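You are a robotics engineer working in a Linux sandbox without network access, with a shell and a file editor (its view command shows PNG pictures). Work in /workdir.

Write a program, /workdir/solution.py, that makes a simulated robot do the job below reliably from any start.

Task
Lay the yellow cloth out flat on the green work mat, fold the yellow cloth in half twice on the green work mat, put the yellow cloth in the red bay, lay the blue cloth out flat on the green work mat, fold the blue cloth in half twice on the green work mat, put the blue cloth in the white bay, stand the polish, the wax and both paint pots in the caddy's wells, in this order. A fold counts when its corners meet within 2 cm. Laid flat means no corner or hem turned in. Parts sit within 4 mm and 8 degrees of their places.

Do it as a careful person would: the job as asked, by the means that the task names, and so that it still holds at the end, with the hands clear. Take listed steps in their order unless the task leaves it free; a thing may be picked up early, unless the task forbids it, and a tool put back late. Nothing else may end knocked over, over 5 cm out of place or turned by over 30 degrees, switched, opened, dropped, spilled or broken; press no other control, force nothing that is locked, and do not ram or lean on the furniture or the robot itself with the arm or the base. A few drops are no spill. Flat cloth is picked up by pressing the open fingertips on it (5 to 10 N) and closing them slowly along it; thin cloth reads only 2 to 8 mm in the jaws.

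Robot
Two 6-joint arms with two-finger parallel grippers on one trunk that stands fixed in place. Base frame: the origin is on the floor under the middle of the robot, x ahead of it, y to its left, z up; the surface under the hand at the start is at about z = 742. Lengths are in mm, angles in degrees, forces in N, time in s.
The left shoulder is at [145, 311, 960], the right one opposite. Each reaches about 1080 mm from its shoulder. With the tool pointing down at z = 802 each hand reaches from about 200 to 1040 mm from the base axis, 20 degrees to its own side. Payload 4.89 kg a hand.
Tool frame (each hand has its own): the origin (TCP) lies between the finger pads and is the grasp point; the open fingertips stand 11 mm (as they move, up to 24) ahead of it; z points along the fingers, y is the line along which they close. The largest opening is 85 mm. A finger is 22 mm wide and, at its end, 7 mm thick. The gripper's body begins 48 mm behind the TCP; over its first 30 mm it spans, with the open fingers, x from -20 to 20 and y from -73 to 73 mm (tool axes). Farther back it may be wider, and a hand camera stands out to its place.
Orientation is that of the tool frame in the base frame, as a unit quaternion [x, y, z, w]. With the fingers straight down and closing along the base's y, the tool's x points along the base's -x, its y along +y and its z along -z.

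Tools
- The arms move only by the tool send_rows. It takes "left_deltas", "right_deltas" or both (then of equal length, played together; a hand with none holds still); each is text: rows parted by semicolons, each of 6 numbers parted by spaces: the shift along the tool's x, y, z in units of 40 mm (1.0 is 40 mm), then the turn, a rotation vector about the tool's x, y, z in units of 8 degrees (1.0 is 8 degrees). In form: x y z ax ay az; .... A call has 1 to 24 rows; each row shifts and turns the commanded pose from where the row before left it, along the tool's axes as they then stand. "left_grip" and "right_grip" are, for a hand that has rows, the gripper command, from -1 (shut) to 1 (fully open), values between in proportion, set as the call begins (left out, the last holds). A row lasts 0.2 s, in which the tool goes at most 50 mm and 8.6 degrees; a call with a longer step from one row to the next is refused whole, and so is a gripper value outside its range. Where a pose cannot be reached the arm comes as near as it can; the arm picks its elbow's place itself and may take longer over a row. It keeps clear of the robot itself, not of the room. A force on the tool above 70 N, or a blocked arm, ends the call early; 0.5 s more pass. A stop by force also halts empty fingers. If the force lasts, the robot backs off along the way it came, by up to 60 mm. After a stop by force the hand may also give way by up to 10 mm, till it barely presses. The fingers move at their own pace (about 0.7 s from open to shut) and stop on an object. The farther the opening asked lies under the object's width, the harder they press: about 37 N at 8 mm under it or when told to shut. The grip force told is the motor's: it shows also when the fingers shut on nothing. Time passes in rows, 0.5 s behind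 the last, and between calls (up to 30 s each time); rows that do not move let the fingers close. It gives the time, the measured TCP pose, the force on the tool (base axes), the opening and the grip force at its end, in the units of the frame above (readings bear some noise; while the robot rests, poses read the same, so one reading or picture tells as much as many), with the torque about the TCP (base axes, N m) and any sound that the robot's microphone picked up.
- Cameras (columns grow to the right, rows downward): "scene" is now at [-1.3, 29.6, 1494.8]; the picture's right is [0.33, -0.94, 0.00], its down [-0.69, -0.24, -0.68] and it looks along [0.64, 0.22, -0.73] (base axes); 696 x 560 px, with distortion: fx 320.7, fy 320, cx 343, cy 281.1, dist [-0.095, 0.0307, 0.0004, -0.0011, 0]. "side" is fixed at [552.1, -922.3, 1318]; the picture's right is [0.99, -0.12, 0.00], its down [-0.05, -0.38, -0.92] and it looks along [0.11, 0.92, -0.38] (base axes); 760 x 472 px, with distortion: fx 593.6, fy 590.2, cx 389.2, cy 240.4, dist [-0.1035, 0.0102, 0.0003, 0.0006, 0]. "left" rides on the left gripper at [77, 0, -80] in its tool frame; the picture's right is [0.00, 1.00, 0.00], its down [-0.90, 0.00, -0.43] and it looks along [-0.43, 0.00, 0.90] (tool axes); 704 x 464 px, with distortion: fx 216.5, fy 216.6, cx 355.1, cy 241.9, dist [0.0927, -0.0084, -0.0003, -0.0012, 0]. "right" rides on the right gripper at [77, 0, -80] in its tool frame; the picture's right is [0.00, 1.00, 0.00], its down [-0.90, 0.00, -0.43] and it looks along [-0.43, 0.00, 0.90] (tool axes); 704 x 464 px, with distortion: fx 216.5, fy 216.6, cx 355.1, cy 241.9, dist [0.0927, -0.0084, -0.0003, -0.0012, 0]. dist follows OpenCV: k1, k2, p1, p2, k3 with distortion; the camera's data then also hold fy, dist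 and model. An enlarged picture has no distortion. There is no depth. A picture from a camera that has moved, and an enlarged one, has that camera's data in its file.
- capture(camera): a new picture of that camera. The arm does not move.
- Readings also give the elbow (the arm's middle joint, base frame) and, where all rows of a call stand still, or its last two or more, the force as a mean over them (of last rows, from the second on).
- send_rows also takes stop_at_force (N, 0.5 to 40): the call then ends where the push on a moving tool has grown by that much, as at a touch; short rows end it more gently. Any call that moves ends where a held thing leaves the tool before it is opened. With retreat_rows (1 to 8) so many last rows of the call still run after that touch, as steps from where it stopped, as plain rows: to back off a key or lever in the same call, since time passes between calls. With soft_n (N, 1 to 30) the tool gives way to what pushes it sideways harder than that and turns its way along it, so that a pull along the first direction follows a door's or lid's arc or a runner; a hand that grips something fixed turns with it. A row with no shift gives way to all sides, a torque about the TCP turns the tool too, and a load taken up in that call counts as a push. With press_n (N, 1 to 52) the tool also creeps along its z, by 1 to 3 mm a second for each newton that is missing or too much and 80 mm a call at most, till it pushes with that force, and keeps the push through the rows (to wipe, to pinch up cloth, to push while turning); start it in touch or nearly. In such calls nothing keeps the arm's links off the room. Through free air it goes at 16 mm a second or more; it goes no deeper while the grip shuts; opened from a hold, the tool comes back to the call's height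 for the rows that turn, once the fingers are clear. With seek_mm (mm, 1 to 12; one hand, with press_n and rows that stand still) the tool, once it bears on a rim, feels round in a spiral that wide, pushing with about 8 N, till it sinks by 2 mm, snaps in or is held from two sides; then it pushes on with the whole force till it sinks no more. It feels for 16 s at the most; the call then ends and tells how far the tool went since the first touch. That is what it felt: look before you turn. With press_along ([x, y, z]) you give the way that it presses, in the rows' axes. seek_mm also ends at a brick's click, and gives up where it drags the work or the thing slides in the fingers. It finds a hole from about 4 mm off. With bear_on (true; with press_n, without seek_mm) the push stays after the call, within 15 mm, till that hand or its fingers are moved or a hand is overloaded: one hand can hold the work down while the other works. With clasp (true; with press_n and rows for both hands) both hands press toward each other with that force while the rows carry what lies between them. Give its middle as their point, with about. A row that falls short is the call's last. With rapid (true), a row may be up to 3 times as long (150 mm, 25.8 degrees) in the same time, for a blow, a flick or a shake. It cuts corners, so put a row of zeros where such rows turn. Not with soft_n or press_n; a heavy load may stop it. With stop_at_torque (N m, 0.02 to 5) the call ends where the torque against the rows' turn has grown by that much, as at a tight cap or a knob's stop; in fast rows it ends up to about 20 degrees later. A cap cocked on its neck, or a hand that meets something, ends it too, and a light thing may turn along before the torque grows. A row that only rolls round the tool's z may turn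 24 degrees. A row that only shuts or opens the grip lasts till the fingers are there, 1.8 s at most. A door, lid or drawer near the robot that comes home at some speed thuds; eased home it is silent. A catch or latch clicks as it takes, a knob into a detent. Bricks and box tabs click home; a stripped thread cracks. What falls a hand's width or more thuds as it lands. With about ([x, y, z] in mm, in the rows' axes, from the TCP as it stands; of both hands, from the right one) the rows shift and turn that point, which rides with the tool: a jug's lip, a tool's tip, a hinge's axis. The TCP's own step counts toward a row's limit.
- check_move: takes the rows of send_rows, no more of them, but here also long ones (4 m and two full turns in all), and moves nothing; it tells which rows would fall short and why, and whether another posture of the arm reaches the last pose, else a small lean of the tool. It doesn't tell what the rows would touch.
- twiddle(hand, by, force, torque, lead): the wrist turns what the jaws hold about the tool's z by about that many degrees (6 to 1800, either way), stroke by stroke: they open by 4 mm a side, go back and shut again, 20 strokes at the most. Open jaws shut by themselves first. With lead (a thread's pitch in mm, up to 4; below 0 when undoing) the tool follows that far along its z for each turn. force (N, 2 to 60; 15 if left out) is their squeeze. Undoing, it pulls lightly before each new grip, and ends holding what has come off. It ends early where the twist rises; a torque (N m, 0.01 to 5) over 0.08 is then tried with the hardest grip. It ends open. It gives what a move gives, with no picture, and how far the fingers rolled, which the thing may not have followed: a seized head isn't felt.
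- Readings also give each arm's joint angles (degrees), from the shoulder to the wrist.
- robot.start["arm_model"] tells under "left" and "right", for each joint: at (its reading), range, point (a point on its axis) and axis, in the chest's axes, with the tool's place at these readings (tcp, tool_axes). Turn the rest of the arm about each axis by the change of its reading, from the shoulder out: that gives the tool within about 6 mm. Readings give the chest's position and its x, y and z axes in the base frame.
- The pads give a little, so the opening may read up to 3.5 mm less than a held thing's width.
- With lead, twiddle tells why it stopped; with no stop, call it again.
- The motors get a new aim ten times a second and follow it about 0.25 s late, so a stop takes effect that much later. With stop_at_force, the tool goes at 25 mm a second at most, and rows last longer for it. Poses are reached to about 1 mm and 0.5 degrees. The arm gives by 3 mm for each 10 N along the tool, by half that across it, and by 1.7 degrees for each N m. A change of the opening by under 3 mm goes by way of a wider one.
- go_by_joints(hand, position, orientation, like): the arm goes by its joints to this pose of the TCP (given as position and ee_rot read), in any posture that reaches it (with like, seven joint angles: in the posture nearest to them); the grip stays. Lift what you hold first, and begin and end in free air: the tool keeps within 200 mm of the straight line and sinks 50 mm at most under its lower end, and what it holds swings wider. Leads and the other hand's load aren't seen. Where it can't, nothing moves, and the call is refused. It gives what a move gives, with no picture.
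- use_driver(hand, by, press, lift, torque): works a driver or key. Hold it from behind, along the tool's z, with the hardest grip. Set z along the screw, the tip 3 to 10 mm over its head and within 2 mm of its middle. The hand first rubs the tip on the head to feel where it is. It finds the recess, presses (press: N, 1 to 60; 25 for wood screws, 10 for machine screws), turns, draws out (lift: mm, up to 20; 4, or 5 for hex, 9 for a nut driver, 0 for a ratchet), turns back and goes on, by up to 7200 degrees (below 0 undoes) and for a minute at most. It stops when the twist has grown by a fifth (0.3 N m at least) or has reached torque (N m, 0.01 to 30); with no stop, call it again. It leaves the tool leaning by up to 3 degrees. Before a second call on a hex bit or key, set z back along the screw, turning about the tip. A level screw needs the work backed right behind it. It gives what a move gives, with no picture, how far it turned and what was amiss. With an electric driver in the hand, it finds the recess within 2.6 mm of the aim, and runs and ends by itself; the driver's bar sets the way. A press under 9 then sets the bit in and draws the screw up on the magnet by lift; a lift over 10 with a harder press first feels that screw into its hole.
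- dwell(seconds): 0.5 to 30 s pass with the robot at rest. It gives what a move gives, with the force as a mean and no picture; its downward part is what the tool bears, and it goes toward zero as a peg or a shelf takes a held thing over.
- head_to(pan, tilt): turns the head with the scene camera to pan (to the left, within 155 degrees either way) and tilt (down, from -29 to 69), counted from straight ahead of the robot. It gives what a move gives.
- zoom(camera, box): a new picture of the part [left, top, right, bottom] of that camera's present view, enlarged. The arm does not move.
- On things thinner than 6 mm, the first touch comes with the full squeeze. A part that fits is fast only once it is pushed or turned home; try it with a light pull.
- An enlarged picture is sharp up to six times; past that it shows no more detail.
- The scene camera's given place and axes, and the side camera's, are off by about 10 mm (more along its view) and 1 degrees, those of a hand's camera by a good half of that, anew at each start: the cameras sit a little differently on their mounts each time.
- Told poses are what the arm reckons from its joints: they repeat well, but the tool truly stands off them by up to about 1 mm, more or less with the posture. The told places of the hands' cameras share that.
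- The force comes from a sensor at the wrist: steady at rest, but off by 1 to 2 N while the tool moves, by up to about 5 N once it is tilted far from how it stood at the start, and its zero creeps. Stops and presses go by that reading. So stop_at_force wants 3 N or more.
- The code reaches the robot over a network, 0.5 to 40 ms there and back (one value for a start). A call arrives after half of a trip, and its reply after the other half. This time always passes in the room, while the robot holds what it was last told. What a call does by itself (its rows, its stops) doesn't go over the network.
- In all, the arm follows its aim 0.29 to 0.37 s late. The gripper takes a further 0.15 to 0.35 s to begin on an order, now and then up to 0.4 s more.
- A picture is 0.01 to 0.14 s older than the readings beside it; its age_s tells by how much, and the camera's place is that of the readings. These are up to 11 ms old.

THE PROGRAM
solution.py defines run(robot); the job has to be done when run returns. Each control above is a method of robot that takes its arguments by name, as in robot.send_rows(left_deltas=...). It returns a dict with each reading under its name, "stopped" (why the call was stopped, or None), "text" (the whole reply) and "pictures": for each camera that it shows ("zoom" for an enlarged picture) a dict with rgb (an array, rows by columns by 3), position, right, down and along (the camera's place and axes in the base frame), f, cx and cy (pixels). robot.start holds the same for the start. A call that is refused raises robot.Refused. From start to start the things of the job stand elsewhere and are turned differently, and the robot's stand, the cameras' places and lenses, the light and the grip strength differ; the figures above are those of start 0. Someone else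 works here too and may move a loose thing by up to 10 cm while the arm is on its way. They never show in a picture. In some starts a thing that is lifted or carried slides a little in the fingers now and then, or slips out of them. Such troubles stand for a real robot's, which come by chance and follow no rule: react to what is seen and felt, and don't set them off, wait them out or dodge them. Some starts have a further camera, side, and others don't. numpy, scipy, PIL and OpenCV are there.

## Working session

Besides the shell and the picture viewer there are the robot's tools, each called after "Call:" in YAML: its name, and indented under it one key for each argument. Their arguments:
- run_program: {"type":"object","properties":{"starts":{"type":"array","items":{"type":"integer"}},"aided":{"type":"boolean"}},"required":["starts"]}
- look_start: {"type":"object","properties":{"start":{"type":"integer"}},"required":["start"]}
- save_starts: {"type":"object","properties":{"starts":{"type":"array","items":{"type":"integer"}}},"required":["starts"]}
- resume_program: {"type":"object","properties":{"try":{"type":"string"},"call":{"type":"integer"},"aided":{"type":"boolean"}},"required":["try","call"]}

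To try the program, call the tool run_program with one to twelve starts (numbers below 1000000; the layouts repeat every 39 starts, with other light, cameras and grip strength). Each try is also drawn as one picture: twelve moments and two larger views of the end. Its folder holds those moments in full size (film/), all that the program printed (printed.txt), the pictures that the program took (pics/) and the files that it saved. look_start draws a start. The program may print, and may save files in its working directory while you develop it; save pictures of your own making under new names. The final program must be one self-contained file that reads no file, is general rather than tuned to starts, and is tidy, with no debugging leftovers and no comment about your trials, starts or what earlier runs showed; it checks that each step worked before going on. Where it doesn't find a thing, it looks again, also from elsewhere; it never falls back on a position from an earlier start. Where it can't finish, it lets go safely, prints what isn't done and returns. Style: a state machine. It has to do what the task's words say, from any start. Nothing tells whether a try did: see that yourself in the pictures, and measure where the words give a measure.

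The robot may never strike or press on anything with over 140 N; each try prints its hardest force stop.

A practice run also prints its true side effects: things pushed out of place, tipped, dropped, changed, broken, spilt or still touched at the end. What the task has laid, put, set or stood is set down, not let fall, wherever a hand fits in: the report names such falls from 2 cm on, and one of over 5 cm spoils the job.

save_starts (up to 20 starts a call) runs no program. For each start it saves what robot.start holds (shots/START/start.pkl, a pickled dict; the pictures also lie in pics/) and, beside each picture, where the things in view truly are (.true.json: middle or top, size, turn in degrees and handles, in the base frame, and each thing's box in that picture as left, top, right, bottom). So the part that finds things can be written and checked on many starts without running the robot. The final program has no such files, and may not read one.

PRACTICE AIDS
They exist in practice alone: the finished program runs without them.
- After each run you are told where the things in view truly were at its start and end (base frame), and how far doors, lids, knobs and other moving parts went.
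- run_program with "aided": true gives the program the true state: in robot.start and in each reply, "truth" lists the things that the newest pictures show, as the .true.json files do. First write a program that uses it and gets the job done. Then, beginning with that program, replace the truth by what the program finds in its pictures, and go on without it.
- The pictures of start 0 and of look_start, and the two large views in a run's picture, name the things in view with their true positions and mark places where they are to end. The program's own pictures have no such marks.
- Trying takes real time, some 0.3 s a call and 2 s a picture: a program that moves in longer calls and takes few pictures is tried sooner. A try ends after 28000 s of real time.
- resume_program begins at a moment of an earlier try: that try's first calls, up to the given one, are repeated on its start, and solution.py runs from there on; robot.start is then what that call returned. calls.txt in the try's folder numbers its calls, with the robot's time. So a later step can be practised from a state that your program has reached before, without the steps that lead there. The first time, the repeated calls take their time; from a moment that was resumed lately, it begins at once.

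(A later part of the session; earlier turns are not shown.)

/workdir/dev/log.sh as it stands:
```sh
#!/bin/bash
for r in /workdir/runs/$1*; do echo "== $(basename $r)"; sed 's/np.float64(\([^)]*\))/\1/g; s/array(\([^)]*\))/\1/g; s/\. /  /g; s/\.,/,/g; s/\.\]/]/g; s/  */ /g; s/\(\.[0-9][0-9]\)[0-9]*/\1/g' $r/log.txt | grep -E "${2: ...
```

```bash
cd /workdir; sed -n 262,355p src/f_cloth.py; cat src/d_outline.py; grep -n "def top_hem" -A32 src/c_things.py
```

```text
        nearest = max(WRIST_NEAR + 45 - mat.centre[0], -230)
        start = Frame(mat.at([nearest if sense > 0 else farthest, LANE_Y]), mat.yaw)
        aloft, stations = placed(abreast(span), start, 0), []
        for share, height in ((0, 40), (0.1, 120), (0.25, 200), (0.5, 265), (0.75, 280), (1, 280)):
            frame = Frame(middle + share * (start.at([SPREAD_WAY[0][0] * sense, 0]) - middle), mat.yaw + (1 - share) * turn)
            stations.append({h: np.r_[p[:3], grips[h][3:] + share * (aloft[h][3:] - grips[h][3:])]
                             for h, p in placed(abreast(span), frame, height).items()} | {"step": 28})
        self.pick_up(grips, start.at([205 * sense, 0]))
        self.carry(stations, rest=3)
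        if self.outline.open < 0.85:
            span = self.draw_out(span)
        self.swing(laying(abreast(span), start, [sense, 0], SPREAD_WAY))
        self.held_at, self.sense = [self.arms.aims[h][:2] for h in HANDS], sense
        self.arms.withdraw(HANDS)

    def draw_out(self, span):
        """Parts the hands till the cloth between them begins to pull; returns the span just short of that."""
        arms = self.arms
        line = unit(arms.aims[LEFT][:2] - arms.aims[RIGHT][:2])
        ends = {h: shifted(arms.aims[h], OUTWARD[h] * line * max(300 - span, 1) / 2) for h in HANDS}

        def pull():
            return (arms.force(RIGHT) - arms.force(LEFT))[:2] @ line / 2

        slack = pull()
        for _ in range(8):
            if not arms.follow([ends], step=2, stop_at_force=2.5, rest=0):
                break
            arms.stay(HANDS, 3)
            DBG('   pull', round(norm(arms.pose(LEFT)[:2] - arms.pose(RIGHT)[:2])), pull() - slack)
            if pull() - slack > 0.8:
                break
        DBG('   drawn', round(span), round(norm(arms.pose(LEFT)[:2] - arms.pose(RIGHT)[:2])), pull() - slack, [arms.width(h) for h in HANDS])
        return norm(arms.pose(LEFT)[:2] - arms.pose(RIGHT)[:2]) - 7

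    def leaned(self, ways):
        """The ways ({hand: upright poses}) with the lean that reach needs, if the hands have room for them."""
        def leanings(hand):
            outward = heading(arm_shape(hand, ways[hand][0])[0])
            for lean in sorted(range(-40, 41, 4), key=abs):
                way = [tilted(p, lean * outward) for p in ways[hand]]
                if all(self.arms.reaches(hand, raised(p, up)) and self.bench.room_at(p[:2])
                       for p in way for up in (0, 40)):
                    yield way

        tries = (dict(zip(ways, leaned)) for leaned in itertools.product(*map(leanings, ways)))
        return next((tried for tried in tries if len(tried) == 1
                     or min(hand_gap(dict(zip(tried, both))) for both in zip(*tried.values())) > 12), None)

    def touch(self, ways, force):
        """Sets the shut fingertips on the cloth where their ways begin; returns the ways that keep the push."""
        ways, arms = self.leaned(ways), self.arms
        if ways is None:
            raise Setback(f"the {self.colour} cloth is out of reach")
        arms.travel({h: raised(way[0], 40) for h, way in ways.items()}, 0, rest=0)
        self.press({h: way[0] for h, way in ways.items()}, force)
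        return {h: [raised(p, arms.aims[h][2] + heel(p) - heel(way[0])) for p in way] for h, way in ways.items()}

    def stroke(self, ways):
        """Draws the cloth along the mat with the fingertips, by ways of equal length."""
        ways = self.touch(ways, 3.5)
        stations = [dict(zip(ways, raised(np.array(both), -0.7)), step=7) for both in zip(*ways.values())]
        stations[-1]["rest"] = 3
        self.arms.follow(stations + [{h: raised(way[-1], 30) for h, way in ways.items()}], step=15, rest=0)

    def slides(self, corners, shifts):
        """The ways that slide two corners (the left hand's and the right hand's) by their shifts."""
        starts = [pose(self.inside(corner), 0, -90 * OUTWARD[h]) for h, corner in zip(HANDS, corners)]
        return {h: [p, shifted(p, shift)] for h, p, shift in zip(HANDS, starts, shifts)}

    def expect(self, shift, turn=0.0):
        """Notes how the cloth is about to be slid."""
        start = self.outline.frame
        self.centre, self.sense = start.centre + shift, 0
        end = Frame(self.centre, start.yaw + turn)
        self.held_at = [end.at(start.offsets(p)) for p in self.held_at]
        self.ear = self.ear and (end.at(start.offsets(self.ear[0])), self.ear[1])

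    def hemmed_in(self):
        """A likely corner at which the fingers have no room, if there is one."""
        return next((v.place for v in self.outline.vertices
                     if v.angle < 112 and not self.bench.room_at(v.place + 20 * v.inward)), None)

    def draw_clear(self):
        """Slides the cloth by its opposite side, away from what hems a corner in."""
        corner, room_at = self.hemmed_in(), self.bench.room_at
        shift = 65 * unit(self.outline.frame.centre - corner)
        for place in corner + np.outer(np.linspace(4, 1, 20), shift):
            if self.outline.depth(place) > 20 and room_at(place) and room_at(place + shift):
                self.expect(shift)
                self.stroke({LEFT: [pose(place, 0), pose(place + shift, 0)]})
                return

    def worst_corner(self):


# ---------------------------------------------------------------- a cloth's outline

SIDE = 250.0
Vertex = namedtuple("Vertex", "index place inward angle corner")


def ramp(value, zero, one):
    return float(np.clip((value - zero) / (one - zero), 0, 1))


def cloth_rim(view, colour, centre, half, caddy, height=2.0):
    """The rim of the largest patch of that colour: anticlockwise, a point to each mm."""
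    points = grid(centre, half, 1.0)
    top = cv2.GaussianBlur(view.sample(at_height(points, height)), (0, 0), 0.8)
    over_caddy = (np.abs(caddy.offsets(points)) < CADDY_HALF + 12).all(axis=-1)
    mask = colour_mask(top, colour, np.where(over_caddy, 1.0, 0.55)).astype(np.uint8)
    mask = cv2.morphologyEx(cv2.medianBlur(mask, 3), cv2.MORPH_CLOSE, np.ones((3, 3)))
    mask = largest_patch(mask)
    if mask.sum() < 3000:
        return None
    contour = cv2.findContours(mask.astype(np.uint8), cv2.RETR_EXTERNAL, cv2.CHAIN_APPROX_NONE)[0][0]
    rim = gaussian_filter1d(points[contour[:, 0, 1], contour[:, 0, 0]], 1.0, axis=0, mode="wrap")
    if cv2.contourArea(rim.astype(np.float32), oriented=True) < 0:
        rim = rim[::-1]
    run = np.r_[0, np.cumsum(np.linalg.norm(np.diff(rim, axis=0), axis=1))]
    return np.column_stack([np.interp(np.arange(run[-1]), run, column) for column in rim.T])


def unevenness(view, frame, half):
    """The contrast of the strongest hem or crease that crosses a rectangle."""
    top = view.sample(at_height(frame.at(grid([0, 0], half, 0.5)), 8))
    level = np.log(top.sum(axis=-1) + 10)
    return float(np.percentile(np.abs(cv2.GaussianBlur(level, (0, 0), 1.2) - cv2.GaussianBlur(level, (0, 0), 4)), 99.3))


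def top_hem(view, colour, corner, axes):
    """How far inside a corner the uppermost hem of a folded cloth ends; the axes run along it and outward."""
    points, lines = grid([-51, -20], (45, 18), 0.25), []
    for slope in np.linspace(-0.24, 0.24, 49):
        top = view.sample(at_height(corner + (points + slope * points[..., :1] * [0, 1]) @ axes, 10))
        fine, broad = (gaussian_filter1d(np.log(top.sum(axis=-1) + 10), width, order=1) for width in (2, 7))
        edges = (fine - broad) * cv2.erode(colour_mask(top, colour, 0.7).astype(np.uint8), np.ones((1, 25)))
        parts = np.abs([part.mean(axis=0) for part in np.array_split(edges, 5)])
        lines.append(np.median(maximum_filter1d(parts, 5), axis=0))
    contrast = np.max(lines, axis=0)
    hems = (contrast > 0.0055) & (contrast == maximum_filter1d(contrast, 33))
    return -min(points[0, hems, 1], default=0.0)


class Outline:
    """What a cloth's rim, seen from above, tells about how it lies."""

    def __init__(self, rim):
        self.rim = rim
        self.contour = rim.astype(np.float32)
        self.open = cv2.contourArea(self.contour) / SIDE ** 2
        centre, size, angle = cv2.minAreaRect(self.contour)
        self.frame = Frame(centre, wrap(angle, 90))
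        self.half = np.abs(self.frame.offsets(rim)).max(axis=0)
        self.vertices = self._vertices()
        self.corners = self._corners()
        self.sides = np.linalg.norm(np.roll(self.corners, -1, axis=0) - self.corners, axis=1)
        self.gaps = np.array([max(-self.depth(corner), 0) for corner in self.corners])
        self.skew = norm(self.corners[3] - self.corners[1]) - norm(self.corners[2] - self.corners[0])
        self.notch = -self._turning(0, 10).min()

    def _chords(self, near, far):
        def ahead(by):
            return np.roll(self.rim, -by, axis=0) @ [1, 1j]
        return ahead(-near) - ahead(-far), ahead(far) - ahead(near)

    def _turning(self, near, far):
        before, after = self._chords(near, far)
        return np.angle(after / before, deg=True)

    def _vertices(self):
        """The rim's points, each with how much it looks like one of the cloth's own corners."""
        turning, fine, wide = self._turning(0, 12), self._turning(1, 7), self._turning(4, 24)
        before, after = self._chords(3, 20)
        vertices = []
        for i in np.flatnonzero((turning > 24) & (turning == maximum_filter1d(turning, 29, mode="wrap"))):
            inward = 1j * (before[i] / abs(before[i]) + after[i] / abs(after[i]))
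            corner = ramp(fine[i], 50, 75) * ramp(wide[i], 55, 78) * (0.4 + 0.6 * ramp(wide[i], 135, 108))
            vertices.append(Vertex(i, self.rim[i], unit([inward.real, inward.imag]), 180 - wide[i], corner))
        return vertices

    def depth(self, point):
        """How far inside the rim a point lies."""
        return cv2.pointPolygonTest(self.contour, (float(point[0]), float(point[1])), True)

    def waviness(self, a, b):
        """How far the rim between two vertices strays from the straight line, on its straighter side."""
        gaps = np.roll(gap_to_segment(self.rim, a.place, b.place), -a.index)
        return min(part.max() for part in np.split(gaps, [(b.index - a.index) % len(gaps)]))

    def gap(self, point):
        return float(np.linalg.norm(self.rim - point, axis=1).min())

    def crossing(self, point, direction):
        """The rim's point next to a point, on the line through it in that direction."""
        offsets = np.abs(turned(self.rim - point, -bearing(direction)))
        return self.rim[(offsets @ [1, 8]).argmin()]

    def _corners(self):
        """Where the hems of a four-sided cloth meet or would meet, anticlockwise from the near right."""
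        corners = self.frame.at(SQUARE * self.half)
        for corner in corners:
            rim = np.roll(self.rim, -np.linalg.norm(self.rim - corner, axis=1).argmin(), axis=0)
            skip = int(min(8 + 1.5 * self.gap(corner), len(rim) / 12))
            span = len(rim) // 12
            (a, p), (b, q) = (cv2.fitLine(hem.astype(np.float32), cv2.DIST_L1, 0, 0.01, 0.01).reshape(2, 2)
                              for hem in (rim[skip:skip + span], rim[-skip - span:-skip]))
            if abs(across(a) @ b) > 0.8:
                corner[:] = p + a * ((q - p) @ across(b)) / (a @ across(b))
        return corners
```

```bash
cd /workdir; cat dev/final.py; cat dev/main.py; cat /tmp/t6.py; cat /tmp/hem.py; cat /tmp/hem0.py; cat dev/short.py
```

```text
import glob,re,ast,sys
HEAD='''"""Spreads and folds two cloths, puts them in their bays, and stands the supplies in the caddy's wells.

Job is the state machine. Bench, Cloth and Arms hold the skills that its states use. All is found
with the left hand's camera, which is first calibrated on the edges of the work mat.
"""
'''
TAIL='''

def run(robot):
    Job(robot).run()
'''
src=''.join(open(f).read() for f in sorted(glob.glob('/workdir/src/*.py')))
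out=[l for l in src.split('\n') if not l.rstrip().endswith('# DBG') and not re.match(r'\s*(if .*: )?DBG\(',l)]
text=HEAD+'\n'.join(out)+TAIL
assert not re.search(r'DBG|SPY|NOTE|STRIP|TIPS|SLOW',text)
tree=ast.parse(text)
names={n.id for n in ast.walk(tree) if isinstance(n,ast.Name) and isinstance(n.ctx,ast.Load)}|{n.attr for n in ast.walk(tree) if isinstance(n,ast.Attribute) and isinstance(n.ctx,ast.Load)}
defs={n.name for n in ast.walk(tree) if isinstance(n,(ast.FunctionDef,ast.ClassDef))}|{n.id for n in ast.walk(tree) if isinstance(n,ast.Name) and isinstance(n.ctx,ast.Store)}|{n.attr for n in ast.walk(tree) if isinstance(n,ast.Attribute) and isinstance(n.ctx,ast.Store)}
print('unused',sorted(d for d in defs-names if not d.startswith('_')), 'long',[i+1 for i,l in enumerate(text.split('\n')) if len(l)>120], 'lines',text.count('\n'))
open(sys.argv[1] if len(sys.argv)>1 else '/workdir/solution.py','w').write(text)
def run(robot):
    Job(Spy(robot)).run()
exec(open('/workdir/dev/mock.py').read())
import time
for m in MATS:
    A,B=world(m); C=Cloth(B,'yellow'); C.outline=rect(C.home().centre,127,3); C.outline.skew=15; C.centre=C.outline.frame.centre; out=[]
    g=C.poise(); C.overweight=lambda h:0; C.fold_once(g); out.append(A.rep()); A.aims=MA(m).aims
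    J=Job.__new__(Job); J.cloths=[C]; J.arms=A; J.bench=B; C.poise(); J.turn_round(); out.append(A.rep()); A.aims=MA(m).aims
    C.outline=rect(C.home().centre,[118,127],3); C.stretch(); out.append(A.rep()); A.aims=MA(m).aims
    D=Cloth(B,'blue'); D.outline=rect(B.mat.at([50,280]),60,20); t=time.time(); D.set_aside(C); out.append(A.rep())
    print(m,[(p[0][:2]-C.centre).round() for p in g.values()],*out,B.mat.offsets(A.aims[RIGHT][:2]).round(),round(time.time()-t,1),sep=' | ')
r='093_start1014'; st=pickle.load(open(f'/workdir/runs/{r}/state.pk','rb')); B.caddy=Frame(st[3],st[4])
C.view=View(load(f'/workdir/runs/{r}/c0118_zoom.pkl'),st[0]); C.outline=Outline(cloth_rim(C.view,'yellow',np.array([620,280]),250,B.caddy))
B.eye=type('E',(),{'whole':lambda s:View(load(f'/workdir/runs/{r}/c0122_left.pkl'),st[0])})(); print(C.tip_height(),C.outline.skew,C.outline.notch,C.choose_pair())
C.view=View(load(f'/workdir/runs/{r}/c0153_zoom.pkl'),st[0]); C.outline=Outline(cloth_rim(C.view,'yellow',np.array([700,250]),250,B.caddy)); print(is_square(C,112,139.5))
exec(open('/tmp/hem0.py').read())
for n,C,T,s,s2 in D:
    w=C.shortfall()
    print(n,round(s),round(s2),'x',np.sort(T[:,0]).round().astype(int).tolist(),'y',np.sort(T[:,1]).round().astype(int).tolist(),w.round().astype(int),round(norm(w)),C.outline.sides.round().astype(int),C.outline.gaps.round().astype(int),round(100*C.unevenness(),1))
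exec(open('/workdir/dev/sol.py').read())
import re
D=[]
for r in [r for p in '093,086,080'.split(',') for r in runs(p)]:
    if not os.path.exists(f'/workdir/runs/{r}/state.pk'): continue
    st=pickle.load(open(f'/workdir/runs/{r}/state.pk','rb')); K=Frame(st[3],st[4]); lc=-99
    for l in open(f'/workdir/runs/{r}/log.txt'):
        if re.search('check_bay >|check_square >',l):
            c=int(l[1:].split()[0]); skip=c-lc<9; lc=c
            if skip: continue
            d=load(f'/workdir/runs/{r}/c{c:04d}_zoom.pkl'); col='blue' if 'blue' in d['tag'] else 'yellow'; t=d['truth'].get(col+' cloth'); v=View(d,st[0])
            rim=cloth_rim(v,col,v.ground(v.size/2),200,K,10 if 'bay' in l else 6)
            if rim is None or not t: continue
            C=Cloth.__new__(Cloth); C.view=v; C.colour=col; C.outline=o=Outline(rim)
            if o.open>.35: continue
            P=np.array(t['own_corners']); f=Frame(o.corners[2],bearing(o.corners[2]-o.corners[3])); T=f.offsets(P[np.argsort(-P[:,2]),:2])
            D.append((f'{r[:3]} {r[9:]} c{c} {"bay" if "bay" in l else "mat"}',C,T,np.linalg.norm(P[:,None]-P,axis=-1).max(),np.linalg.norm(T[:,None]-T,axis=-1).max()))
import sys,glob,re
ab=dict(spread='S',trail='T',smooth='sm',stretch='st',to_brink='br',to_home='ho',turn_out='TO',fold_once='FOLD',make_room='ROOM',draw_clear='dc',check_square='csq',check_bay='cb',put_away='PUT')
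for r in sorted(glob.glob(f'/workdir/runs/{sys.argv[1]}*')):
    out=[]; col='Y'
    for l in open(r+'/log.txt'):
        t=re.match(r'\[(\d+) (\d+)s\]',l)
        if not t: continue
        m=re.search(r'\] ([YB]) (\w+) > (\w+) ([\d.]+)(.*)',l)
        if m:
            if m[1]!=col: col=m[1]; out.append(f'\n   BLUE@{t[2]}')
            if m[2]=='inspect': out.append(f'{round(float(m[4])*100)}{ab[m[3]]}'+(f'[{t[1]}]' if m[3]=='fold_once' else ''))
            else: out.append(f'<{ab[m[2]]}[{t[1]}] {m[5].split()[-1]}{"!" if m[3]=="trail" else ""}>')
        elif 'SETBACK' in l: out.append('{'+t[1]+' '+l.split('SETBACK')[1].split('(')[0].strip()[:70]+'}')
        elif 'strip' in l: out.append('strip'+str([round(float(x)) for x in l.split('T [')[1].split(']')[0].split()]) if 'T [' in l else 'strip')
        elif 'END' in l: out.append('END@'+t[2])
        elif 'CADDY' in l: out.append('CADDY')
    print(r.split('start')[1],' '.join(out))
```

```bash
cd /workdir; python3 dev/short.py 101; sed -i "s/'093,086,080'/'101'/" /tmp/hem0.py; time python3 /tmp/hem.py
```

```text
1001 26T 31S 45S 89sm 103FOLD[123] strip[14, 27] 54dc 55S 63S 102FOLD[195] {211 fold_once the fingers took the yellow cloth off its middle} 95sm 103FOLD[227] strip[4, 9] <csq[263] 19> <cb[287] 15> 46S 54S 90sm 100st 101st 101st 101FOLD[376] 94st 101st 101st 100S 100sm 104FOLD[448] strip[2, 4] <csq[486] 7> <cb[510] 10>
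1003 35T 39S 83S 91sm 104FOLD[127] strip[12, 29] 54dc 55S 64S 102FOLD[200] strip[7, 11] <csq[237] 12> <cb[262] 11> 
   BLUE@484 36T 43S 53dc 53S 50S 76S 93sm 104FOLD[368] strip[2, 16] <csq[406] 9> <cb[429] 7> END@929
1005 27T 42S 91sm 100st 103FOLD[120] strip[6, 19] <csq[158] 18> <cb[183] 17> 
   BLUE@339 32T 41S 71dc 77S 90sm 103br 90br 99TO 98br 100TO 104ho 103FOLD[317] strip[8, 16] <csq[354] 20!> 63S 48S 86sm 99dc 98S 90sm 103br 83S 96sm 101br
1006 30T 31S 61S 91sm 102FOLD[119] strip[12, 29] 54dc 54S 56S 93sm 103FOLD[202] strip[6, 13] <csq[241] 11> <cb[265] 20> 
   BLUE@518 38T 29S 42S 29S 52dc 54S 73S 78S 82sm 83st 86st 85st 86S 98sm 98dc 99S
1009 {29 clear_mat the fingers met something beside the wax} {31 clear_mat the wax is no longer where it was} 31T 34S 63S 86sm 94st 91st 92st 92S 94sm 97st 95st 94st 93S 96sm 99st 100br 100br 99TO 101ho 99st 103FOLD[318] strip[6, 9] <csq[356] 17> <cb[379] 32> 46S 69S 82S 90sm 101S 90sm
1010 {51 clear_mat the fingers missed the paint pot} 29T 36S 93sm 102FOLD[107] strip[7, 9] <csq[144] 10> <cb[168] 18> 52S 51S {211 spread the yellow cloth is not in the fingers} 40S 47S 82S 92sm 103FOLD[280] strip[2, 4] <csq[317] 9> <cb[340] 9> 
   BLUE@685 30T 42S 54dc 54S 90sm 101FOLD[418] strip[12, 28] 54dc 54S 102FOLD[476]
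1015 21T 33S 54dc 55S 82sm 97st 100st 103FOLD[146] strip[7, 9] <csq[182] 6> <cb[206] 7> 52S 48S 88sm 99st 103br 95br 93TO 95br 94TO 96ho 96st 102FOLD[347] 102FOLD[364] strip[3, 12] <csq[400] 10> <cb[424] 9> 
   BLUE@869 34T 40S 42S
1017 31T 34S {84 spread stopped in row 12} 20S 38S 40S 82S 89sm 101br 98br 98br 99TO 92br 93TO 92br 92TO 90ho 93st 101FOLD[277] strip[7, 10] <csq[315] 17> <cb[339] 10> 37S 56S 58S 91sm 100br 99TO 93br 93TO 94ho 94st
1021 28T 24S 57S 87sm 90st 92st 86st 92S 98sm 102FOLD[183] strip[5, 9] <csq[220] 10!> 40S 51S 66dc 72S 96sm 103FOLD[300] strip[4, 6] <csq[339] 5> <cb[364] 7> 53S 59dc 60S 97sm 103FOLD[431] strip[5, 9] <csq[467] 9>
1025 31T 38S 72dc 73S 92sm 102FOLD[124] strip[3, 16] <csq[164] 17> <cb[187] 16> 
   BLUE@365 36T 50S 73S 92sm 101br 100TO 104ho 103FOLD[282] strip[6, 8] <csq[319] 4> <cb[343] 8> 39S 90sm 100st 101st 103FOLD[402] strip[5, 7] <csq[438] 8> <cb[462] 11>
1029 31T 33ROOM 22ROOM 40S 76ROOM 37T 41ROOM 49S {209 spread the fingers missed the cloth} 50S {231 spread the fingers missed the cloth} 50S {249 spread the fingers missed the cloth} 52S 56S 69S 91sm 97st 94st 96st 96S 82S 80S 86sm 93st 90S 75S 51dc 50S 42S
1035 29T 53S 53dc 52S 54S 55dc 55S 58S 83S 92sm 104FOLD[200] strip[10, 27] 55dc 55S 57S 92sm 102FOLD[282] strip[2, 3] <csq[319] 12> <cb[341] 9> 
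   BLUE@686 33T 49S 99sm 102br 101TO 102ho 103FOLD[413] strip[9, 31] 55dc 55S 61S
101 1001 c263 mat 19 9 x [-11, -8, -6, -4] y [-5, -5, -3, 0] [3 1] 4 [132 129 133 129] [2 3 1 3] 2.9
101 1001 c287 bay 15 7 x [-9, -9, -5, -3] y [-2, -2, 0, 1] [38  0] 38 [114 127 132 121] [0 0 1 5] 4.4
101 1001 c486 mat 7 4 x [-6, -4, -3, -3] y [-3, -3, -1, 0] [3 0] 3 [130 131 129 129] [1 3 2 2] 2.6
101 1001 c510 bay 10 8 x [-4, -4, 0, 0] y [-4, -3, 1, 3] [0 5] 5 [117 132 130 102] [3 6 1 3] 4.1
101 1003 c237 mat 12 10 x [-12, -8, -7, -4] y [-9, -5, -4, 0] [1 0] 1 [135 129 132 127] [2 3 3 2] 2.8
101 1003 c262 bay 11 10 x [-11, -9, -7, -2] y [-5, -2, 0, 2] [0 0] 0 [113 122 135 110] [2 0 3 6] 5.5
101 1003 c406 mat 9 4 x [-5, -5, -3, -2] y [-5, -4, -2, -2] [1 1] 2 [132 131 130 128] [2 3 3 2] 2.8
101 1003 c429 bay 7 4 x [-4, -4, -3, -2] y [-5, -3, -2, -1] [0 0] 0 [110 131 127 119] [1 3 3 2] 3.7
101 1005 c158 mat 18 11 x [-6, -6, -5, -3] y [-9, -3, -1, 1] [-1  5] 5 [132 128 129 128] [2 3 2 3] 2.7
101 1005 c183 bay 17 12 x [-6, -5, 0, 0] y [-12, -9, -2, 1] [0 6] 6 [115 130 128 106] [8 6 3 5] 3.7
101 1005 c354 mat 20 17 x [-16, -14, -9, -7] y [-15, -6, -4, 1] [-4  9] 10 [132 128 140 126] [1 3 7 2] 3.0
101 1006 c241 mat 11 10 x [-9, -7, -3, -3] y [-8, -4, -1, 2] [2 9] 9 [131 127 133 128] [3 3 4 1] 3.3
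101 1006 c265 bay 20 19 x [-13, -13, -9, -1] y [-12, -1, 1, 4] [0 6] 6 [120 122 140 131] [4 1 9 4] 3.6
101 1009 c356 mat 17 16 x [-18, -10, -6, -4] y [-13, -10, -3, -2] [-6 14] 15 [135 131 137 126] [2 3 9 3] 3.3
101 1009 c379 bay 32 32 x [-27, -21, -7, -7] y [-24, -12, -2, 1] [ 0 23] 23 [109 122 146 129] [ 7  0 15  2] 4.1
101 1010 c144 mat 10 10 x [-3, -3, -1, 0] y [-10, -6, -1, -1] [3 2] 3 [134 127 129 128] [2 3 1 3] 2.8
101 1010 c168 bay 18 18 x [-7, -7, -4, -2] y [-18, -9, -4, 0] [ 0 13] 13 [111 132 131 131] [5 3 6 3] 3.9
101 1010 c317 mat 9 6 x [-6, -5, -3, -1] y [-4, -3, -1, 0] [3 0] 3 [137 126 131 127] [3 5 3 2] 3.0
101 1010 c340 bay 9 7 x [-3, -2, -1, 2] y [-5, -4, 0, 2] [0 3] 3 [114 118 126 124] [6 4 3 1] 4.3
101 1015 c182 mat 6 6 x [-4, -3, 1, 1] y [-5, -5, -4, -2] [ 0 -1] 1 [133 129 133 127] [1 3 5 5] 3.5
101 1015 c206 bay 7 7 x [0, 1, 1, 1] y [-10, -5, -4, -3] [34  0] 34 [103 133 127 109] [4 2 5 2] 7.9
101 1015 c400 mat 10 6 x [-6, -5, -3, 0] y [-3, -3, -1, -1] [0 2] 2 [127 127 133 123] [3 3 3 3] 3.6
101 1015 c424 bay 9 6 x [-4, -3, -1, 1] y [-6, -3, -3, -1] [0 0] 0 [112 125 128 111] [1 1 4 2] 3.9
101 1017 c315 mat 17 11 x [-12, -10, -5, -4] y [-9, -3, -1, 1] [-2  2] 3 [130 127 135 128] [2 2 5 3] 3.1
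101 1017 c339 bay 10 7 x [-6, -5, -1, 0] y [-4, -2, -1, 1] [36  0] 36 [115 131 133 105] [2 6 3 6] 4.7
101 1021 c220 mat 10 10 x [-14, -12, -9, -6] y [-10, -9, -8, -2] [-9  2] 10 [134 134 137 126] [ 1  3 10  3] 3.3
101 1021 c339 mat 5 5 x [-6, -4, -3, -2] y [-4, -1, -1, 1] [-2 10] 10 [132 127 130 127] [2 3 4 1] 3.4
101 1021 c364 bay 7 7 x [0, 1, 2, 3] y [-7, -6, -1, 0] [36  3] 37 [114 136 122 131] [4 8 1 1] 5.2
101 1021 c467 mat 9 8 x [-6, -2, -1, 1] y [-4, -4, -3, -1] [-3  3] 5 [132 130 125 127] [2 3 4 0] 3.4
101 1025 c164 mat 17 16 x [-15, -2, 0, 1] y [-5, -5, -4, -1] [14  3] 14 [130 131 128 122] [1 3 1 3] 5.2
101 1025 c187 bay 16 15 x [-12, 0, 1, 2] y [-4, -2, 0, 1] [10  0] 10 [113 129 125 131] [7 3 2 2] 4.9
101 1025 c319 mat 4 3 x [-1, 0, 0, 1] y [-3, -2, -2, 0] [1 5] 5 [131 127 125 126] [2 2 1 2] 3.4
101 1025 c343 bay 8 7 x [-2, -1, -1, 1] y [-6, -4, 0, 1] [35  4] 35 [120 132 125 103] [5 9 2 2] 4.1
101 1025 c438 mat 8 8 x [-2, 0, 1, 2] y [-7, -4, -4, -1] [2 2] 3 [132 132 126 128] [1 2 2 3] 3.3
101 1025 c462 bay 11 11 x [-1, 0, 1, 2] y [-10, -4, -3, 1] [0 3] 3 [110 131 126 119] [3 1 2 2] 4.0
101 1035 c319 mat 12 7 x [-11, -7, -7, -4] y [-6, -5, -4, -4] [ 0 -1] 1 [133 129 128 127] [2 4 5 2] 3.6
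101 1035 c341 bay 9 7 x [-5, -4, -1, 1] y [-2, -1, 0, 1] [0 0] 0 [120 129 126 130] [4 3 3 0] 4.0
real	0m45.883s
user	0m45.888s
sys	0m0.332s
```

```bash
cd /workdir; cat src/e_bench.py
```

```text
# ---------------------------------------------------------------- the bench and its supplies

class Supply:
    def __init__(self, kind, well_y):
        self.kind, self.well_y = kind, well_y
        self.place = None
        self.stowed = False


class Bench:
    """Knows where the mat, the caddy and the supplies are, and handles the supplies."""

    def __init__(self, arms):
        self.arms = arms
        self.eye = Eye(arms)
        self.mat = self.caddy = None
        self.supplies = [Supply(kind, y) for kind, y in WELLS]

    def vantage(self, xy, height, yaw=0.0):
        p = self.arms.leaned(LEFT, pose(xy, height, yaw))
        if p is None:
            raise Setback("no place to look from")
        return p

    def aside(self):
        """Where the right hand waits, out of the left one's way and sight."""
        return pose([430, self.mat.centre[1] - 420], 200, 50)

    def room_at(self, place):
        """Whether fingers can work there: on the table, clear of the caddy's walls and of the supplies."""
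        offsets = self.caddy.offsets(place)
        in_bay = min(np.abs(offsets - bay).max() for bay in BAYS.values()) < BAY_HALF - 35
        return (self.mat.offsets(place)[0] > 15 - MAT_HALF[0]
                and (in_bay or (np.abs(offsets) - CADDY_HALF).max() > 35)
                and all(norm(s.place - place) > s.kind.radius + 55 for s in self.loose()))

    def free_depth(self):
        """How far behind its middle the mat is free of supplies."""
        return min((self.mat.offsets(s.place)[0] - s.kind.radius for s in self.loose()), default=260.0)

    def overviews(self):
        views = []
        for offset, height, yaw in (((30, 120), 320, 0), ((20, 90), 320, 75), ((120, 140), 220, 0),
                                    ((20, 40), 320, -75), ((0, -130), 200, -90)):
            self.arms.travel({LEFT: self.vantage(self.mat.at(offset), height, yaw), RIGHT: RIGHT_REST}, 85)
            views.append(self.eye.whole())
        return views

    def survey(self):
        """Finds the mat, calibrates the camera on it, and finds the caddy and the supplies."""
        robot = self.arms.robot
        self.mat = find_mat(View(robot.capture(camera="scene")["pictures"]["scene"]))
        for pan in (15, 40, -15):
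            if self.mat is None:
                self.arms.travel({RIGHT: RIGHT_REST})
                robot.head_to(pan=pan, tilt=50)
                self.mat = find_mat(View(robot.capture(camera="scene")["pictures"]["scene"]))
        if self.mat is None:
            raise Setback("the mat is not to be seen")
        views = self.overviews()
        self.eye.mount, self.mat, agreement = calibrate(views, self.mat)
        if agreement < 0.7:
            raise Setback("the pictures of the mat disagree")
        self.eye.gains = np.median([view.gains for view in views], axis=0)
        self.arms.wall_y = self.mat.centre[1] + WALL_OFFSET
        views = [view.mounted(self.eye.mount) for view in views]
        self.locate_caddy(views[::-1], Frame(self.mat.at(CADDY_OFFSET), self.mat.yaw))
        self.locate_supplies(views)

    def locate_caddy(self, views, near):
        for view in views:
            caddy = find_caddy(view, near)
            if caddy is not None:
                self.caddy = caddy
                return
        raise Setback("the caddy is not to be seen")

    def check_caddy(self):
        """Finds the caddy anew, in case it has been moved."""
        def views():
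            for offset, height in (((50, 50), 130), ((-20, 90), 220), ((60, 120), 280)):
                self.arms.travel({LEFT: self.vantage(self.caddy.at(offset), height), RIGHT: self.aside()}, 85)
                yield self.eye.whole()

        self.locate_caddy(views(), self.caddy)

    def loose(self):
        """The supplies that are known to stand outside the caddy."""
        return [s for s in self.supplies if not s.stowed and s.place is not None]

    def locate_supplies(self, views):
        taken = [(self.caddy.at([0, y]), 35) for _, y in WELLS]
        for supply in self.supplies:
            if not supply.stowed:
                supply.place = find_supply(views, supply.kind, self.mat.at([90, 150]), (310, 300), 1.5, taken)
                if supply.place is not None:
                    taken.append((supply.place, supply.kind.radius))

    def level(self, xy):
        """The height of the surface there: the caddy's floor, the mat or the table."""
        if (np.abs(self.caddy.offsets(xy)) < CADDY_HALF).all():
            return CADDY_FLOOR
        return 0.0 if (np.abs(self.mat.offsets(xy)) < MAT_HALF).all() else -2.0

    def sight(self, kind, near, yaw, half=25):
        """Looks closely for such a thing standing near a place."""
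        foot = self.level(near)
        top = foot + kind.height
        self.arms.travel({LEFT: self.vantage(near, top + 80, yaw)}, 85)
        view = self.eye.enlarged(near, half + kind.lid + 12, top)
        lifted = kind._replace(height=top, band_height=kind.band_height + foot)
        return find_supply([view], lifted, near, half, 0.7)

    def grips(self, supply, goal=None):
        """The pose to take a supply with most room for the fingers, and the same at the goal."""
        others = [s for s in self.loose() if s is not supply]
        choices = []
        for yaw in range(-120, 91, 15):
            ends = [pose(xy, self.level(xy) + supply.kind.grip + lift, yaw)
                    for lift in (0, 55) for xy in (supply.place, supply.place if goal is None else goal)]
            ends = self.arms.pitched(LEFT, ends, 24)
            if ends is None:
                continue
            jaws = supply.place + np.outer([-1, 1], heading(yaw + 90)) * (supply.kind.radius + 28)
            gaps = [gap_to_segment(s.place, *jaws) - s.kind.radius for s in others]
            gaps.extend((np.abs(self.caddy.offsets(jaws)) - CADDY_HALF).max(axis=1))
            choices.append((min(gaps + [35]) - 0.6 * abs(ends[0][4]) - 0.02 * abs(yaw), ends[:2]))
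        return max(choices, key=lambda choice: choice[0])[1] if choices else None

    def take(self, supply, goal=None):
        """Grips a supply where a last look finds it; returns the poses that grips() gives."""
        kind = supply.kind
        ends = self.grips(supply, goal)
        if ends is None:
            raise Setback(f"the {kind.name} is out of reach")
        supply.place = self.sight(kind, supply.place, ends[0][3])
        if supply.place is None:
            raise Setback(f"the {kind.name} is no longer where it was")
        grip = np.r_[supply.place, ends[0][2:]]
        self.arms.move(LEFT, raised(grip, kind.height - kind.grip + 10), opening=2 * kind.radius + 22)
        if self.arms.feel(LEFT, grip, 5, 5):
            raise Setback(f"the fingers met something beside the {kind.name}")
        self.arms.stay([LEFT], 2, opening=2 * kind.radius - 10)
        if not self.holds(kind):
            raise Setback(f"the fingers missed the {kind.name}")
        return grip, ends[1]

    def holds(self, kind):
        return abs(self.arms.width(LEFT) + 1 - 2 * kind.radius) < 4

    def carry_height(self, supply, start, goal):
        """How high a supply's foot must be to pass over what stands along a straight way."""
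        tops = [s.kind.height for s in self.loose() if s is not supply
                and gap_to_segment(s.place, start, goal) < s.kind.radius + supply.kind.radius + 24]
        way = np.linspace(start, goal, 30)
        if (np.abs(self.caddy.offsets(way)) < CADDY_HALF + supply.kind.radius + 15).all(axis=1).any():
            tops.append(CADDY_TOP + 14)
        return max(tops, default=0) + 8

    def let_go(self, kind):
        self.arms.stay([LEFT], 2, opening=2 * kind.radius + 14)
        self.arms.move(LEFT, raised(self.arms.pose(LEFT), kind.height - kind.grip + 12), step=20)

    def put_down(self):
        """Stands a supply that is still in the fingers on a free part of the mat."""
        kind = next((kind for kind, _ in WELLS if self.holds(kind)), None)
        if kind is None or self.arms.readings["left_grip_force"] < 3:
            return
        held = self.arms.aims[LEFT]
        spot = max(self.mat.at(grid([-40, 40], 80, 80).reshape(-1, 2)),
                   key=lambda p: min([norm(s.place - p) for s in self.loose()] + [100]) - 0.01 * norm(p - held[:2]))
        goal = pose(spot, kind.grip - 12, *held[3:])
        self.arms.travel({LEFT: raised(goal, CLEAR)})
        self.arms.move(LEFT, raised(goal, 30), step=20)
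        self.arms.feel(LEFT, goal, 2, 4)
        self.let_go(kind)
        for supply in self.supplies:
            supply.place = None

    def needed_depth(self):
        """How far behind its middle the cloths need the mat."""
        return max(198.0, 717 - self.mat.centre[0])

    def in_the_way(self):
        return [s for s in self.loose() if self.mat.offsets(s.place)[0] - s.kind.radius < self.needed_depth()]

    def set_down(self, supply, offsets):
        """Stands a supply at the first of these places on the mat that is free and in reach."""
        spot = next((p for p in self.mat.at(offsets)
                     if all(norm(s.place - p) > 72 for s in self.loose() if s is not supply)
                     and self.arms.pitched(LEFT, [pose(p, 80)], 16) and self.grips(supply, p)), None)
        if spot is None:
            raise Setback(f"no room for the {supply.kind.name}")
        grip, goal = self.take(supply, spot)
        lift = self.carry_height(supply, supply.place, spot)
        supply.place = None
        self.arms.follow([{LEFT: raised(grip, lift), "step": 20}, {LEFT: raised(goal, lift)},
                          {LEFT: raised(goal, 5), "step": 20}], step=30)
        self.arms.feel(LEFT, raised(goal, -1), 2, 4)
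        at = self.arms.pose(LEFT)
        self.let_go(supply.kind)
        supply.place = self.sight(supply.kind, spot, goal[3])
        if supply.place is None:
            raise Setback(f"the {supply.kind.name} does not stand where it was put")
        aside = turned(supply.place - at[:2], -goal[3])
        DBG('  e', aside, goal[3:5])
        if norm(aside) < 4:
            self.eye.mount[0] -= 0.4 * aside[1]

    def park(self, supply):
        """Stands a supply behind the part of the mat that the cloths need."""
        def cost(offset):
            spot = self.mat.at(offset)
            return 2 * self.carry_height(supply, supply.place, spot) + 0.1 * norm(spot - supply.place) - offset[0]

        depths = [x for x in (275, 255, 240, 225) if x - supply.kind.radius > self.needed_depth() + 4]
        self.set_down(supply, sorted(itertools.product(depths, range(-130, 191, 80)), key=cost))

    def stow(self, supply):
        """Stands a supply in its well."""
        arms, kind, yaw = self.arms, supply.kind, self.caddy.yaw + 90
        lane = 75 if arms.reaches(LEFT, pose(self.caddy.at([90, supply.well_y]), 50, yaw)) else -75
        gate = self.caddy.at([lane, CADDY_HALF[1] + 70])
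        upright = self.grips(supply)
        if upright is None or upright[0][4]:
            self.set_down(supply, self.mat.offsets(gate) + [[0, 0], [0, 80], [-lane, 0], [-lane, 80]])
        well = self.caddy.at([0, supply.well_y])
        arms.travel({LEFT: self.vantage(well, CADDY_TOP + 80, yaw)}, 85)
        well = find_well(self.eye.enlarged(well, 45, CADDY_TOP), kind, well, 12)
        if well is None:
            raise Setback(f"the well for the {kind.name} is not to be seen")
        self.caddy.centre += well - self.caddy.at([0, supply.well_y])
        grip = self.take(supply)[0]
        ahead = (grip - arms.pose(LEFT))[:2] @ heading(grip[3])
        low = kind.grip + self.carry_height(supply, grip[:2], gate)
        high = max(low, kind.grip + CADDY_TOP + 20)
        supply.place = None
        arms.follow([{LEFT: pose(grip, low, grip[3]), "step": 20}, {LEFT: pose(gate, low, grip[3])},
                     {LEFT: pose(gate, low, yaw)}, {LEFT: pose(gate, high, yaw)},
                     {LEFT: pose(self.caddy.at([lane, supply.well_y]), high, yaw)},
                     {LEFT: pose(well, high, yaw)}], step=35)
        self.insert(kind, pose(well - ahead * heading(yaw), kind.grip + CADDY_FLOOR, yaw))
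        self.let_go(kind)
        seen = self.sight(kind, well, yaw, 6)
        DBG('  seen', None if seen is None else seen - well)
        if seen is None or norm(seen - well) > 4:
            raise Setback(f"the {kind.name} does not stand in its well")
        supply.stowed = True

    def insert(self, kind, seated):
        """Lowers the held supply into a well, trying places round about while it meets the rim."""
        tries = [(1.8 * (i + j % 2 / 2), 1.5 * j) for i in range(-4, 5) for j in range(-1, 2)]
        for offset in sorted(tries, key=lambda o: np.hypot(o[0], 1.5 * o[1])):
            goal = shifted(seated, turned(offset, seated[3]))
            self.arms.move(LEFT, raised(goal, CADDY_TOP + 3), step=10)
            self.arms.feel(LEFT, goal, 2.5, 5)
            DBG('  ins', self.arms.pose(LEFT) - seated, self.arms.force(LEFT))
            if self.arms.pose(LEFT)[2] < seated[2] + 9:
                return
            self.arms.move(LEFT, raised(self.arms.pose(LEFT), 4), step=10, rest=0)
        raise Setback(f"the {kind.name} does not go into its well")
```

```bash
cd /workdir; r=runs/101_start1003; ls $r | grep -v pkl; head -c 1500 $r/calls.txt; ls $r/pics | head -8; cat $r/pics/$(ls $r/pics | grep json | sed -n 12p); ls dev; cat dev/mk.sh; cat dev/spy.py 2>/dev/null; cat /tmp/opt.py
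```

```text
calls.txt
film
film.png
log.txt
pics
printed.txt
solution.py
state.pk
state2.pk
trace.txt
1 0.2 s capture
2 0.2 s capture
3 3.5 s send_rows
4 3.5 s capture
5 6.2 s send_rows
6 6.2 s capture
7 8.8 s send_rows
8 8.9 s capture
9 11.5 s send_rows
10 11.6 s capture
11 13.4 s send_rows
12 13.4 s capture
13 19.8 s send_rows
14 19.8 s zoom
15 21.1 s send_rows
16 24.7 s send_rows
17 26.3 s send_rows
18 28.7 s send_rows
19 30.2 s send_rows
20 31.6 s send_rows
21 33.2 s send_rows
22 34.6 s send_rows
23 34.6 s zoom
24 36.1 s send_rows
25 36.1 s zoom
26 37.4 s send_rows
27 39.4 s send_rows
28 40.9 s send_rows
29 42.7 s send_rows
30 44.1 s send_rows
31 45.1 s send_rows
32 46.5 s send_rows
33 47.8 s send_rows
34 49.2 s send_rows
35 49.2 s zoom
36 51.3 s send_rows
37 51.3 s zoom
38 52.6 s send_rows
39 54.6 s send_rows
40 56.2 s send_rows
41 58.6 s send_rows
42 60.1 s send_rows
43 61.2 s send_rows
44 62.6 s send_rows
45 63.8 s send_rows
46 65.5 s send_rows
47 65.5 s zoom
48 67.8 s send_rows
49 67.8 s zoom
50 69.1 s send_rows
51 71.1 s send_rows
52 72.7 s send_rows
53 75.1 s send_rows
54 76.5 s send_rows
55 78.0 s send_rows
56 79.2 s send_rows
57 80.6 s send_rows
58 80.6 s zoom
59 83.9 s send_rows
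60 83.9 s zoom
61 87.8 s send_rows
62 89.8 s send_rows
63 91.6 s send_rows
64 93.0 s send_rows
65 94.4 s send_rows
66 95.8 s send_rows
67 97.2 s send_rows
68 102.9 s send_rows
69 106.1 s send_rows
70 111.5 s send_rows
71 114.3 s send_rows
72 116.1 s send_rows
73 117.7 s send_rows
74 122.8 s send_rows
75 122.8 s zoom
76 127.5 s send_rows
77 129.5 s send_rows
78 131.3 s send_rows
79 132.7 s000_left.json
000_left.png
000_right.json
000_right.png
000_scene.json
000_scene.png
000_side.json
000_side.png
{"position": [516.2, 392.4, 1013.8], "right": [-0.0034, 1.0, 0.0011], "down": [0.9035, 0.0027, 0.4287], "along": [0.4286, 0.0025, -0.9035], "f": 1045.8, "cx": 361.6, "cy": 296.3, "age_s": 0.046}corners.py
cstat.py
dbg.py
e1.py
e10.py
e11.py
e12.py
e13.py
e14.py
e15.py
e16.py
e17.py
e18.py
e19.py
e2.py
e20.py
e21.py
e22.py
e23.py
e24.py
e25.py
e26.py
e27.py
e28.py
e29.py
e3.py
e30.py
e31.py
e32.py
e33.py
e34.py
e35.py
e36.py
e37.py
e38.py
e39.py
e4.py
e40.py
e41.py
e42.py
e43.py
e44.py
e45.py
e46.py
e47.py
e48.py
e49.py
e5.py
e50.py
e51.py
e52.py
e53.py
e54.py
e55.py
e6.py
e7.py
e8.py
e9.py
ear.py
ed.py
final.py
kin.py
last.sh
layers.py
ld.py
lib0.py
lib1.py
lib2.py
lib3.py
lib4.py
lib5.py
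lib6.py
lib7.py
log.sh
looks.py
main.py
mk.sh
mock.py
montage.py
own.py
pick.py
res.py
res2.py
seq.py
short.py
sol.py
sq2.py
squares.py
story.py
strips.py
tab.py
tab2.py
tagged.py
tail.sh
tg2.py
vis.py
#!/bin/bash
cd /workdir; cat src/*.py dev/dbg.py "$@" > solution.py; python3 -m pyflakes solution.py 2>/dev/null | head; python3 -c "import ast;ast.parse(open('/workdir/solution.py').read())"; date
TMAX=960
_pa=Cloth.put_away
def _put(self):
    global TOW_HEIGHTS
    h=(52,64)[(int(SPY[0].start['left_position'][0]*10)+len(self.colour)//2)%2]; TOW_HEIGHTS=((-50,40,135,170),(46,h,h,48)); DBG('   tow',h); _pa(self)
Cloth.put_away=_put
```

```bash
cd /workdir; dev/log.sh 101_start1029 'inspect|SETBACK|shut' 170 90; HALF=260 python3 dev/story.py 7 0.5 101_start1029:0-330
```

```text
== 101_start1029
[61 88s] Y inspect > trail 0.31 T 0.31 
[68 102s] shut ('l', 260, 0, 1.0, 5.65, 1.5)
[76 125s] Y inspect > make_room 0.33 T 0.32 
[84 139s] shut ('l', 510, 0, -0.5, 6.96, 1.9)
[98 171s] Y inspect > make_room 0.22 T 0.22 
[104 186s] shut ('l', 464, 16, 4.2, 7.31, 2.7)
[116 216s] Y inspect > spread 0.40 T 0.38 
[122 228s] shut ('l', 444, 0, 2.1, 6.4, 1.5) ('r', 792, 4, 2.2, 5.04, 1.9)
[135 252s] Y inspect > make_room 0.76 T 0.71 
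[141 262s] shut ('l', 288, 0, 3.9, 5.33, 1.5)
[156 298s] Y inspect > trail 0.37 T 0.47 
[164 314s] shut ('l', 429, 0, 3.2, 7.73, 2.3)
[171 333s] Y inspect > make_room 0.41 T 0.39 
[180 348s] shut ('l', 508, 0, 0.2, 7.04, 7.2)
[196 381s] Y inspect > spread 0.49 T 0.47 
[202 398s] shut ('l', 474, 0, 2.1, 5.11, 0.0) ('r', 690, 0, 1.8, 5.63, 3.0)
[208 407s] shut ('l', 474, 0, 2.2, 9.39, 0.0)
[209 409s] SETBACK spread the fingers missed the cloth ([ 645, 367, 24, -103, -0, 0], 30.0) ([580, 188, 2, 67, 0, -0], 3.0)
[215 419s] Y inspect > spread 0.50 T 0.48 
[222 434s] shut ('l', 493, 0, 2.2, 6.42, 0.0) ('r', 692, 0, 2.2, 6.68, 8.4)
[230 446s] shut ('l', 493, 0, 2.3, 10.58, 0.0)
[231 447s] SETBACK spread the fingers missed the cloth ([ 662, 360, 24, -109, -0, 0], 30.0) ([578, 192, 2, 55, 1, -0], 8.4)
[237 458s] Y inspect > spread 0.50 T 0.49 
[243 475s] shut ('l', 511, 0, 2.4, 7.01, 0.0) ('r', 687, 0, 2.0, 6.05, 4.2)
[248 483s] shut ('l', 511, 0, 2.2, 8.34, 0.0)
[249 484s] SETBACK spread the fingers missed the cloth ([ 680, 350, 23, -116, -0, 0], 30.0) ([578, 186, 2, 61, 0, -0], 4.2)
[255 495s] Y inspect > spread 0.52 T 0.5 
[262 509s] shut ('l', 528, 0, 2.2, 7.62, 0.0) ('r', 688, 0, 1.9, 5.32, 8.4)
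[268 518s] shut ('l', 528, 0, 2.4, 9.37, 1.5)
[277 538s] Y inspect > spread 0.56 T 0.52 
[285 558s] shut ('l', 382, 0, 1.9, 5.55, 2.3) ('r', 743, 0, 2.9, 5.92, 2.7)
[294 577s] Y inspect > spread 0.69 T 0.65 
[302 596s] shut ('l', 444, 0, 2.2, 5.99, 2.3) ('r', 617, 0, 1.4, 6.37, 2.3)
[311 614s] Y inspect > smooth 0.91 [224 250 247 251] [ 7 0 7 10] u4.6 T 0.82 [ 7 5 31 17]
[322 636s] Y inspect > stretch 0.97 [254 240 231 250] [ 6 5 0 12] u4.2 T 0.9 [ 3 4 12 11]
[331 654s] Y inspect > stretch 0.94 [245 254 241 252] [6 4 9 9] u5.5 T 0.88 [ 3 3 29 10]
[340 671s] Y inspect > stretch 0.96 [249 253 237 253] [4 5 6 8] u6.4 T 0.91 [ 3 3 25 7]
[350 691s] Y inspect > spread 0.96 [248 250 244 251] [ 4 3 8 12] u5.9 T 0.91 [ 3 2 27 11]
[357 709s] shut ('l', 243, 0, 3.0, 2.35, 2.3) ('r', 539, 0, 1.2, 6.21, 2.3)
[364 724s] Y inspect > spread 0.82 T 0.77 
[371 741s] shut ('l', 283, 0, 4.6, 5.65, 2.3) ('r', 554, 0, 1.2, 6.17, 1.9)
[380 758s] Y inspect > spread 0.80 T 0.75 
[387 771s] shut ('l', 417, 0, 2.0, 6.53, 1.5) ('r', 642, 0, 1.3, 5.82, 1.9)
[396 789s] Y inspect > smooth 0.86 [222 251 193 253] [5 0 5 2] u6.8 T 0.79 [ 5 3 45 10]
[407 810s] Y inspect > stretch 0.93 [256 261 226 246] [ 4 5 25 5] u9.0 T 0.88 [ 3 4 59 5]
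[419 836s] Y inspect > spread 0.90 [258 249 243 239] [10 5 32 6] u10.2 T 0.85 [10 3 60 6]
[427 856s] shut ('l', 323, 0, 1.7, 7.33, 2.3) ('r', 691, 0, 1.5, 6.55, 1.9)
[434 871s] Y inspect > spread 0.75 T 0.7 
[442 890s] shut ('l', 457, 0, 1.4, 5.53, 2.3) ('r', 565, 0, 1.6, 6.86, 2.3)
[450 907s] Y inspect > draw_clear 0.51 T 0.49 
[460 925s] Y inspect > spread 0.50 T 0.49 
[469 946s] shut ('l', 367, 0, 2.7, 7.84, 2.7) ('r', 702, 0, 2.0, 7.54, 2.7)
[478 964s] Y inspect > spread 0.42 T 0.42 
21
```

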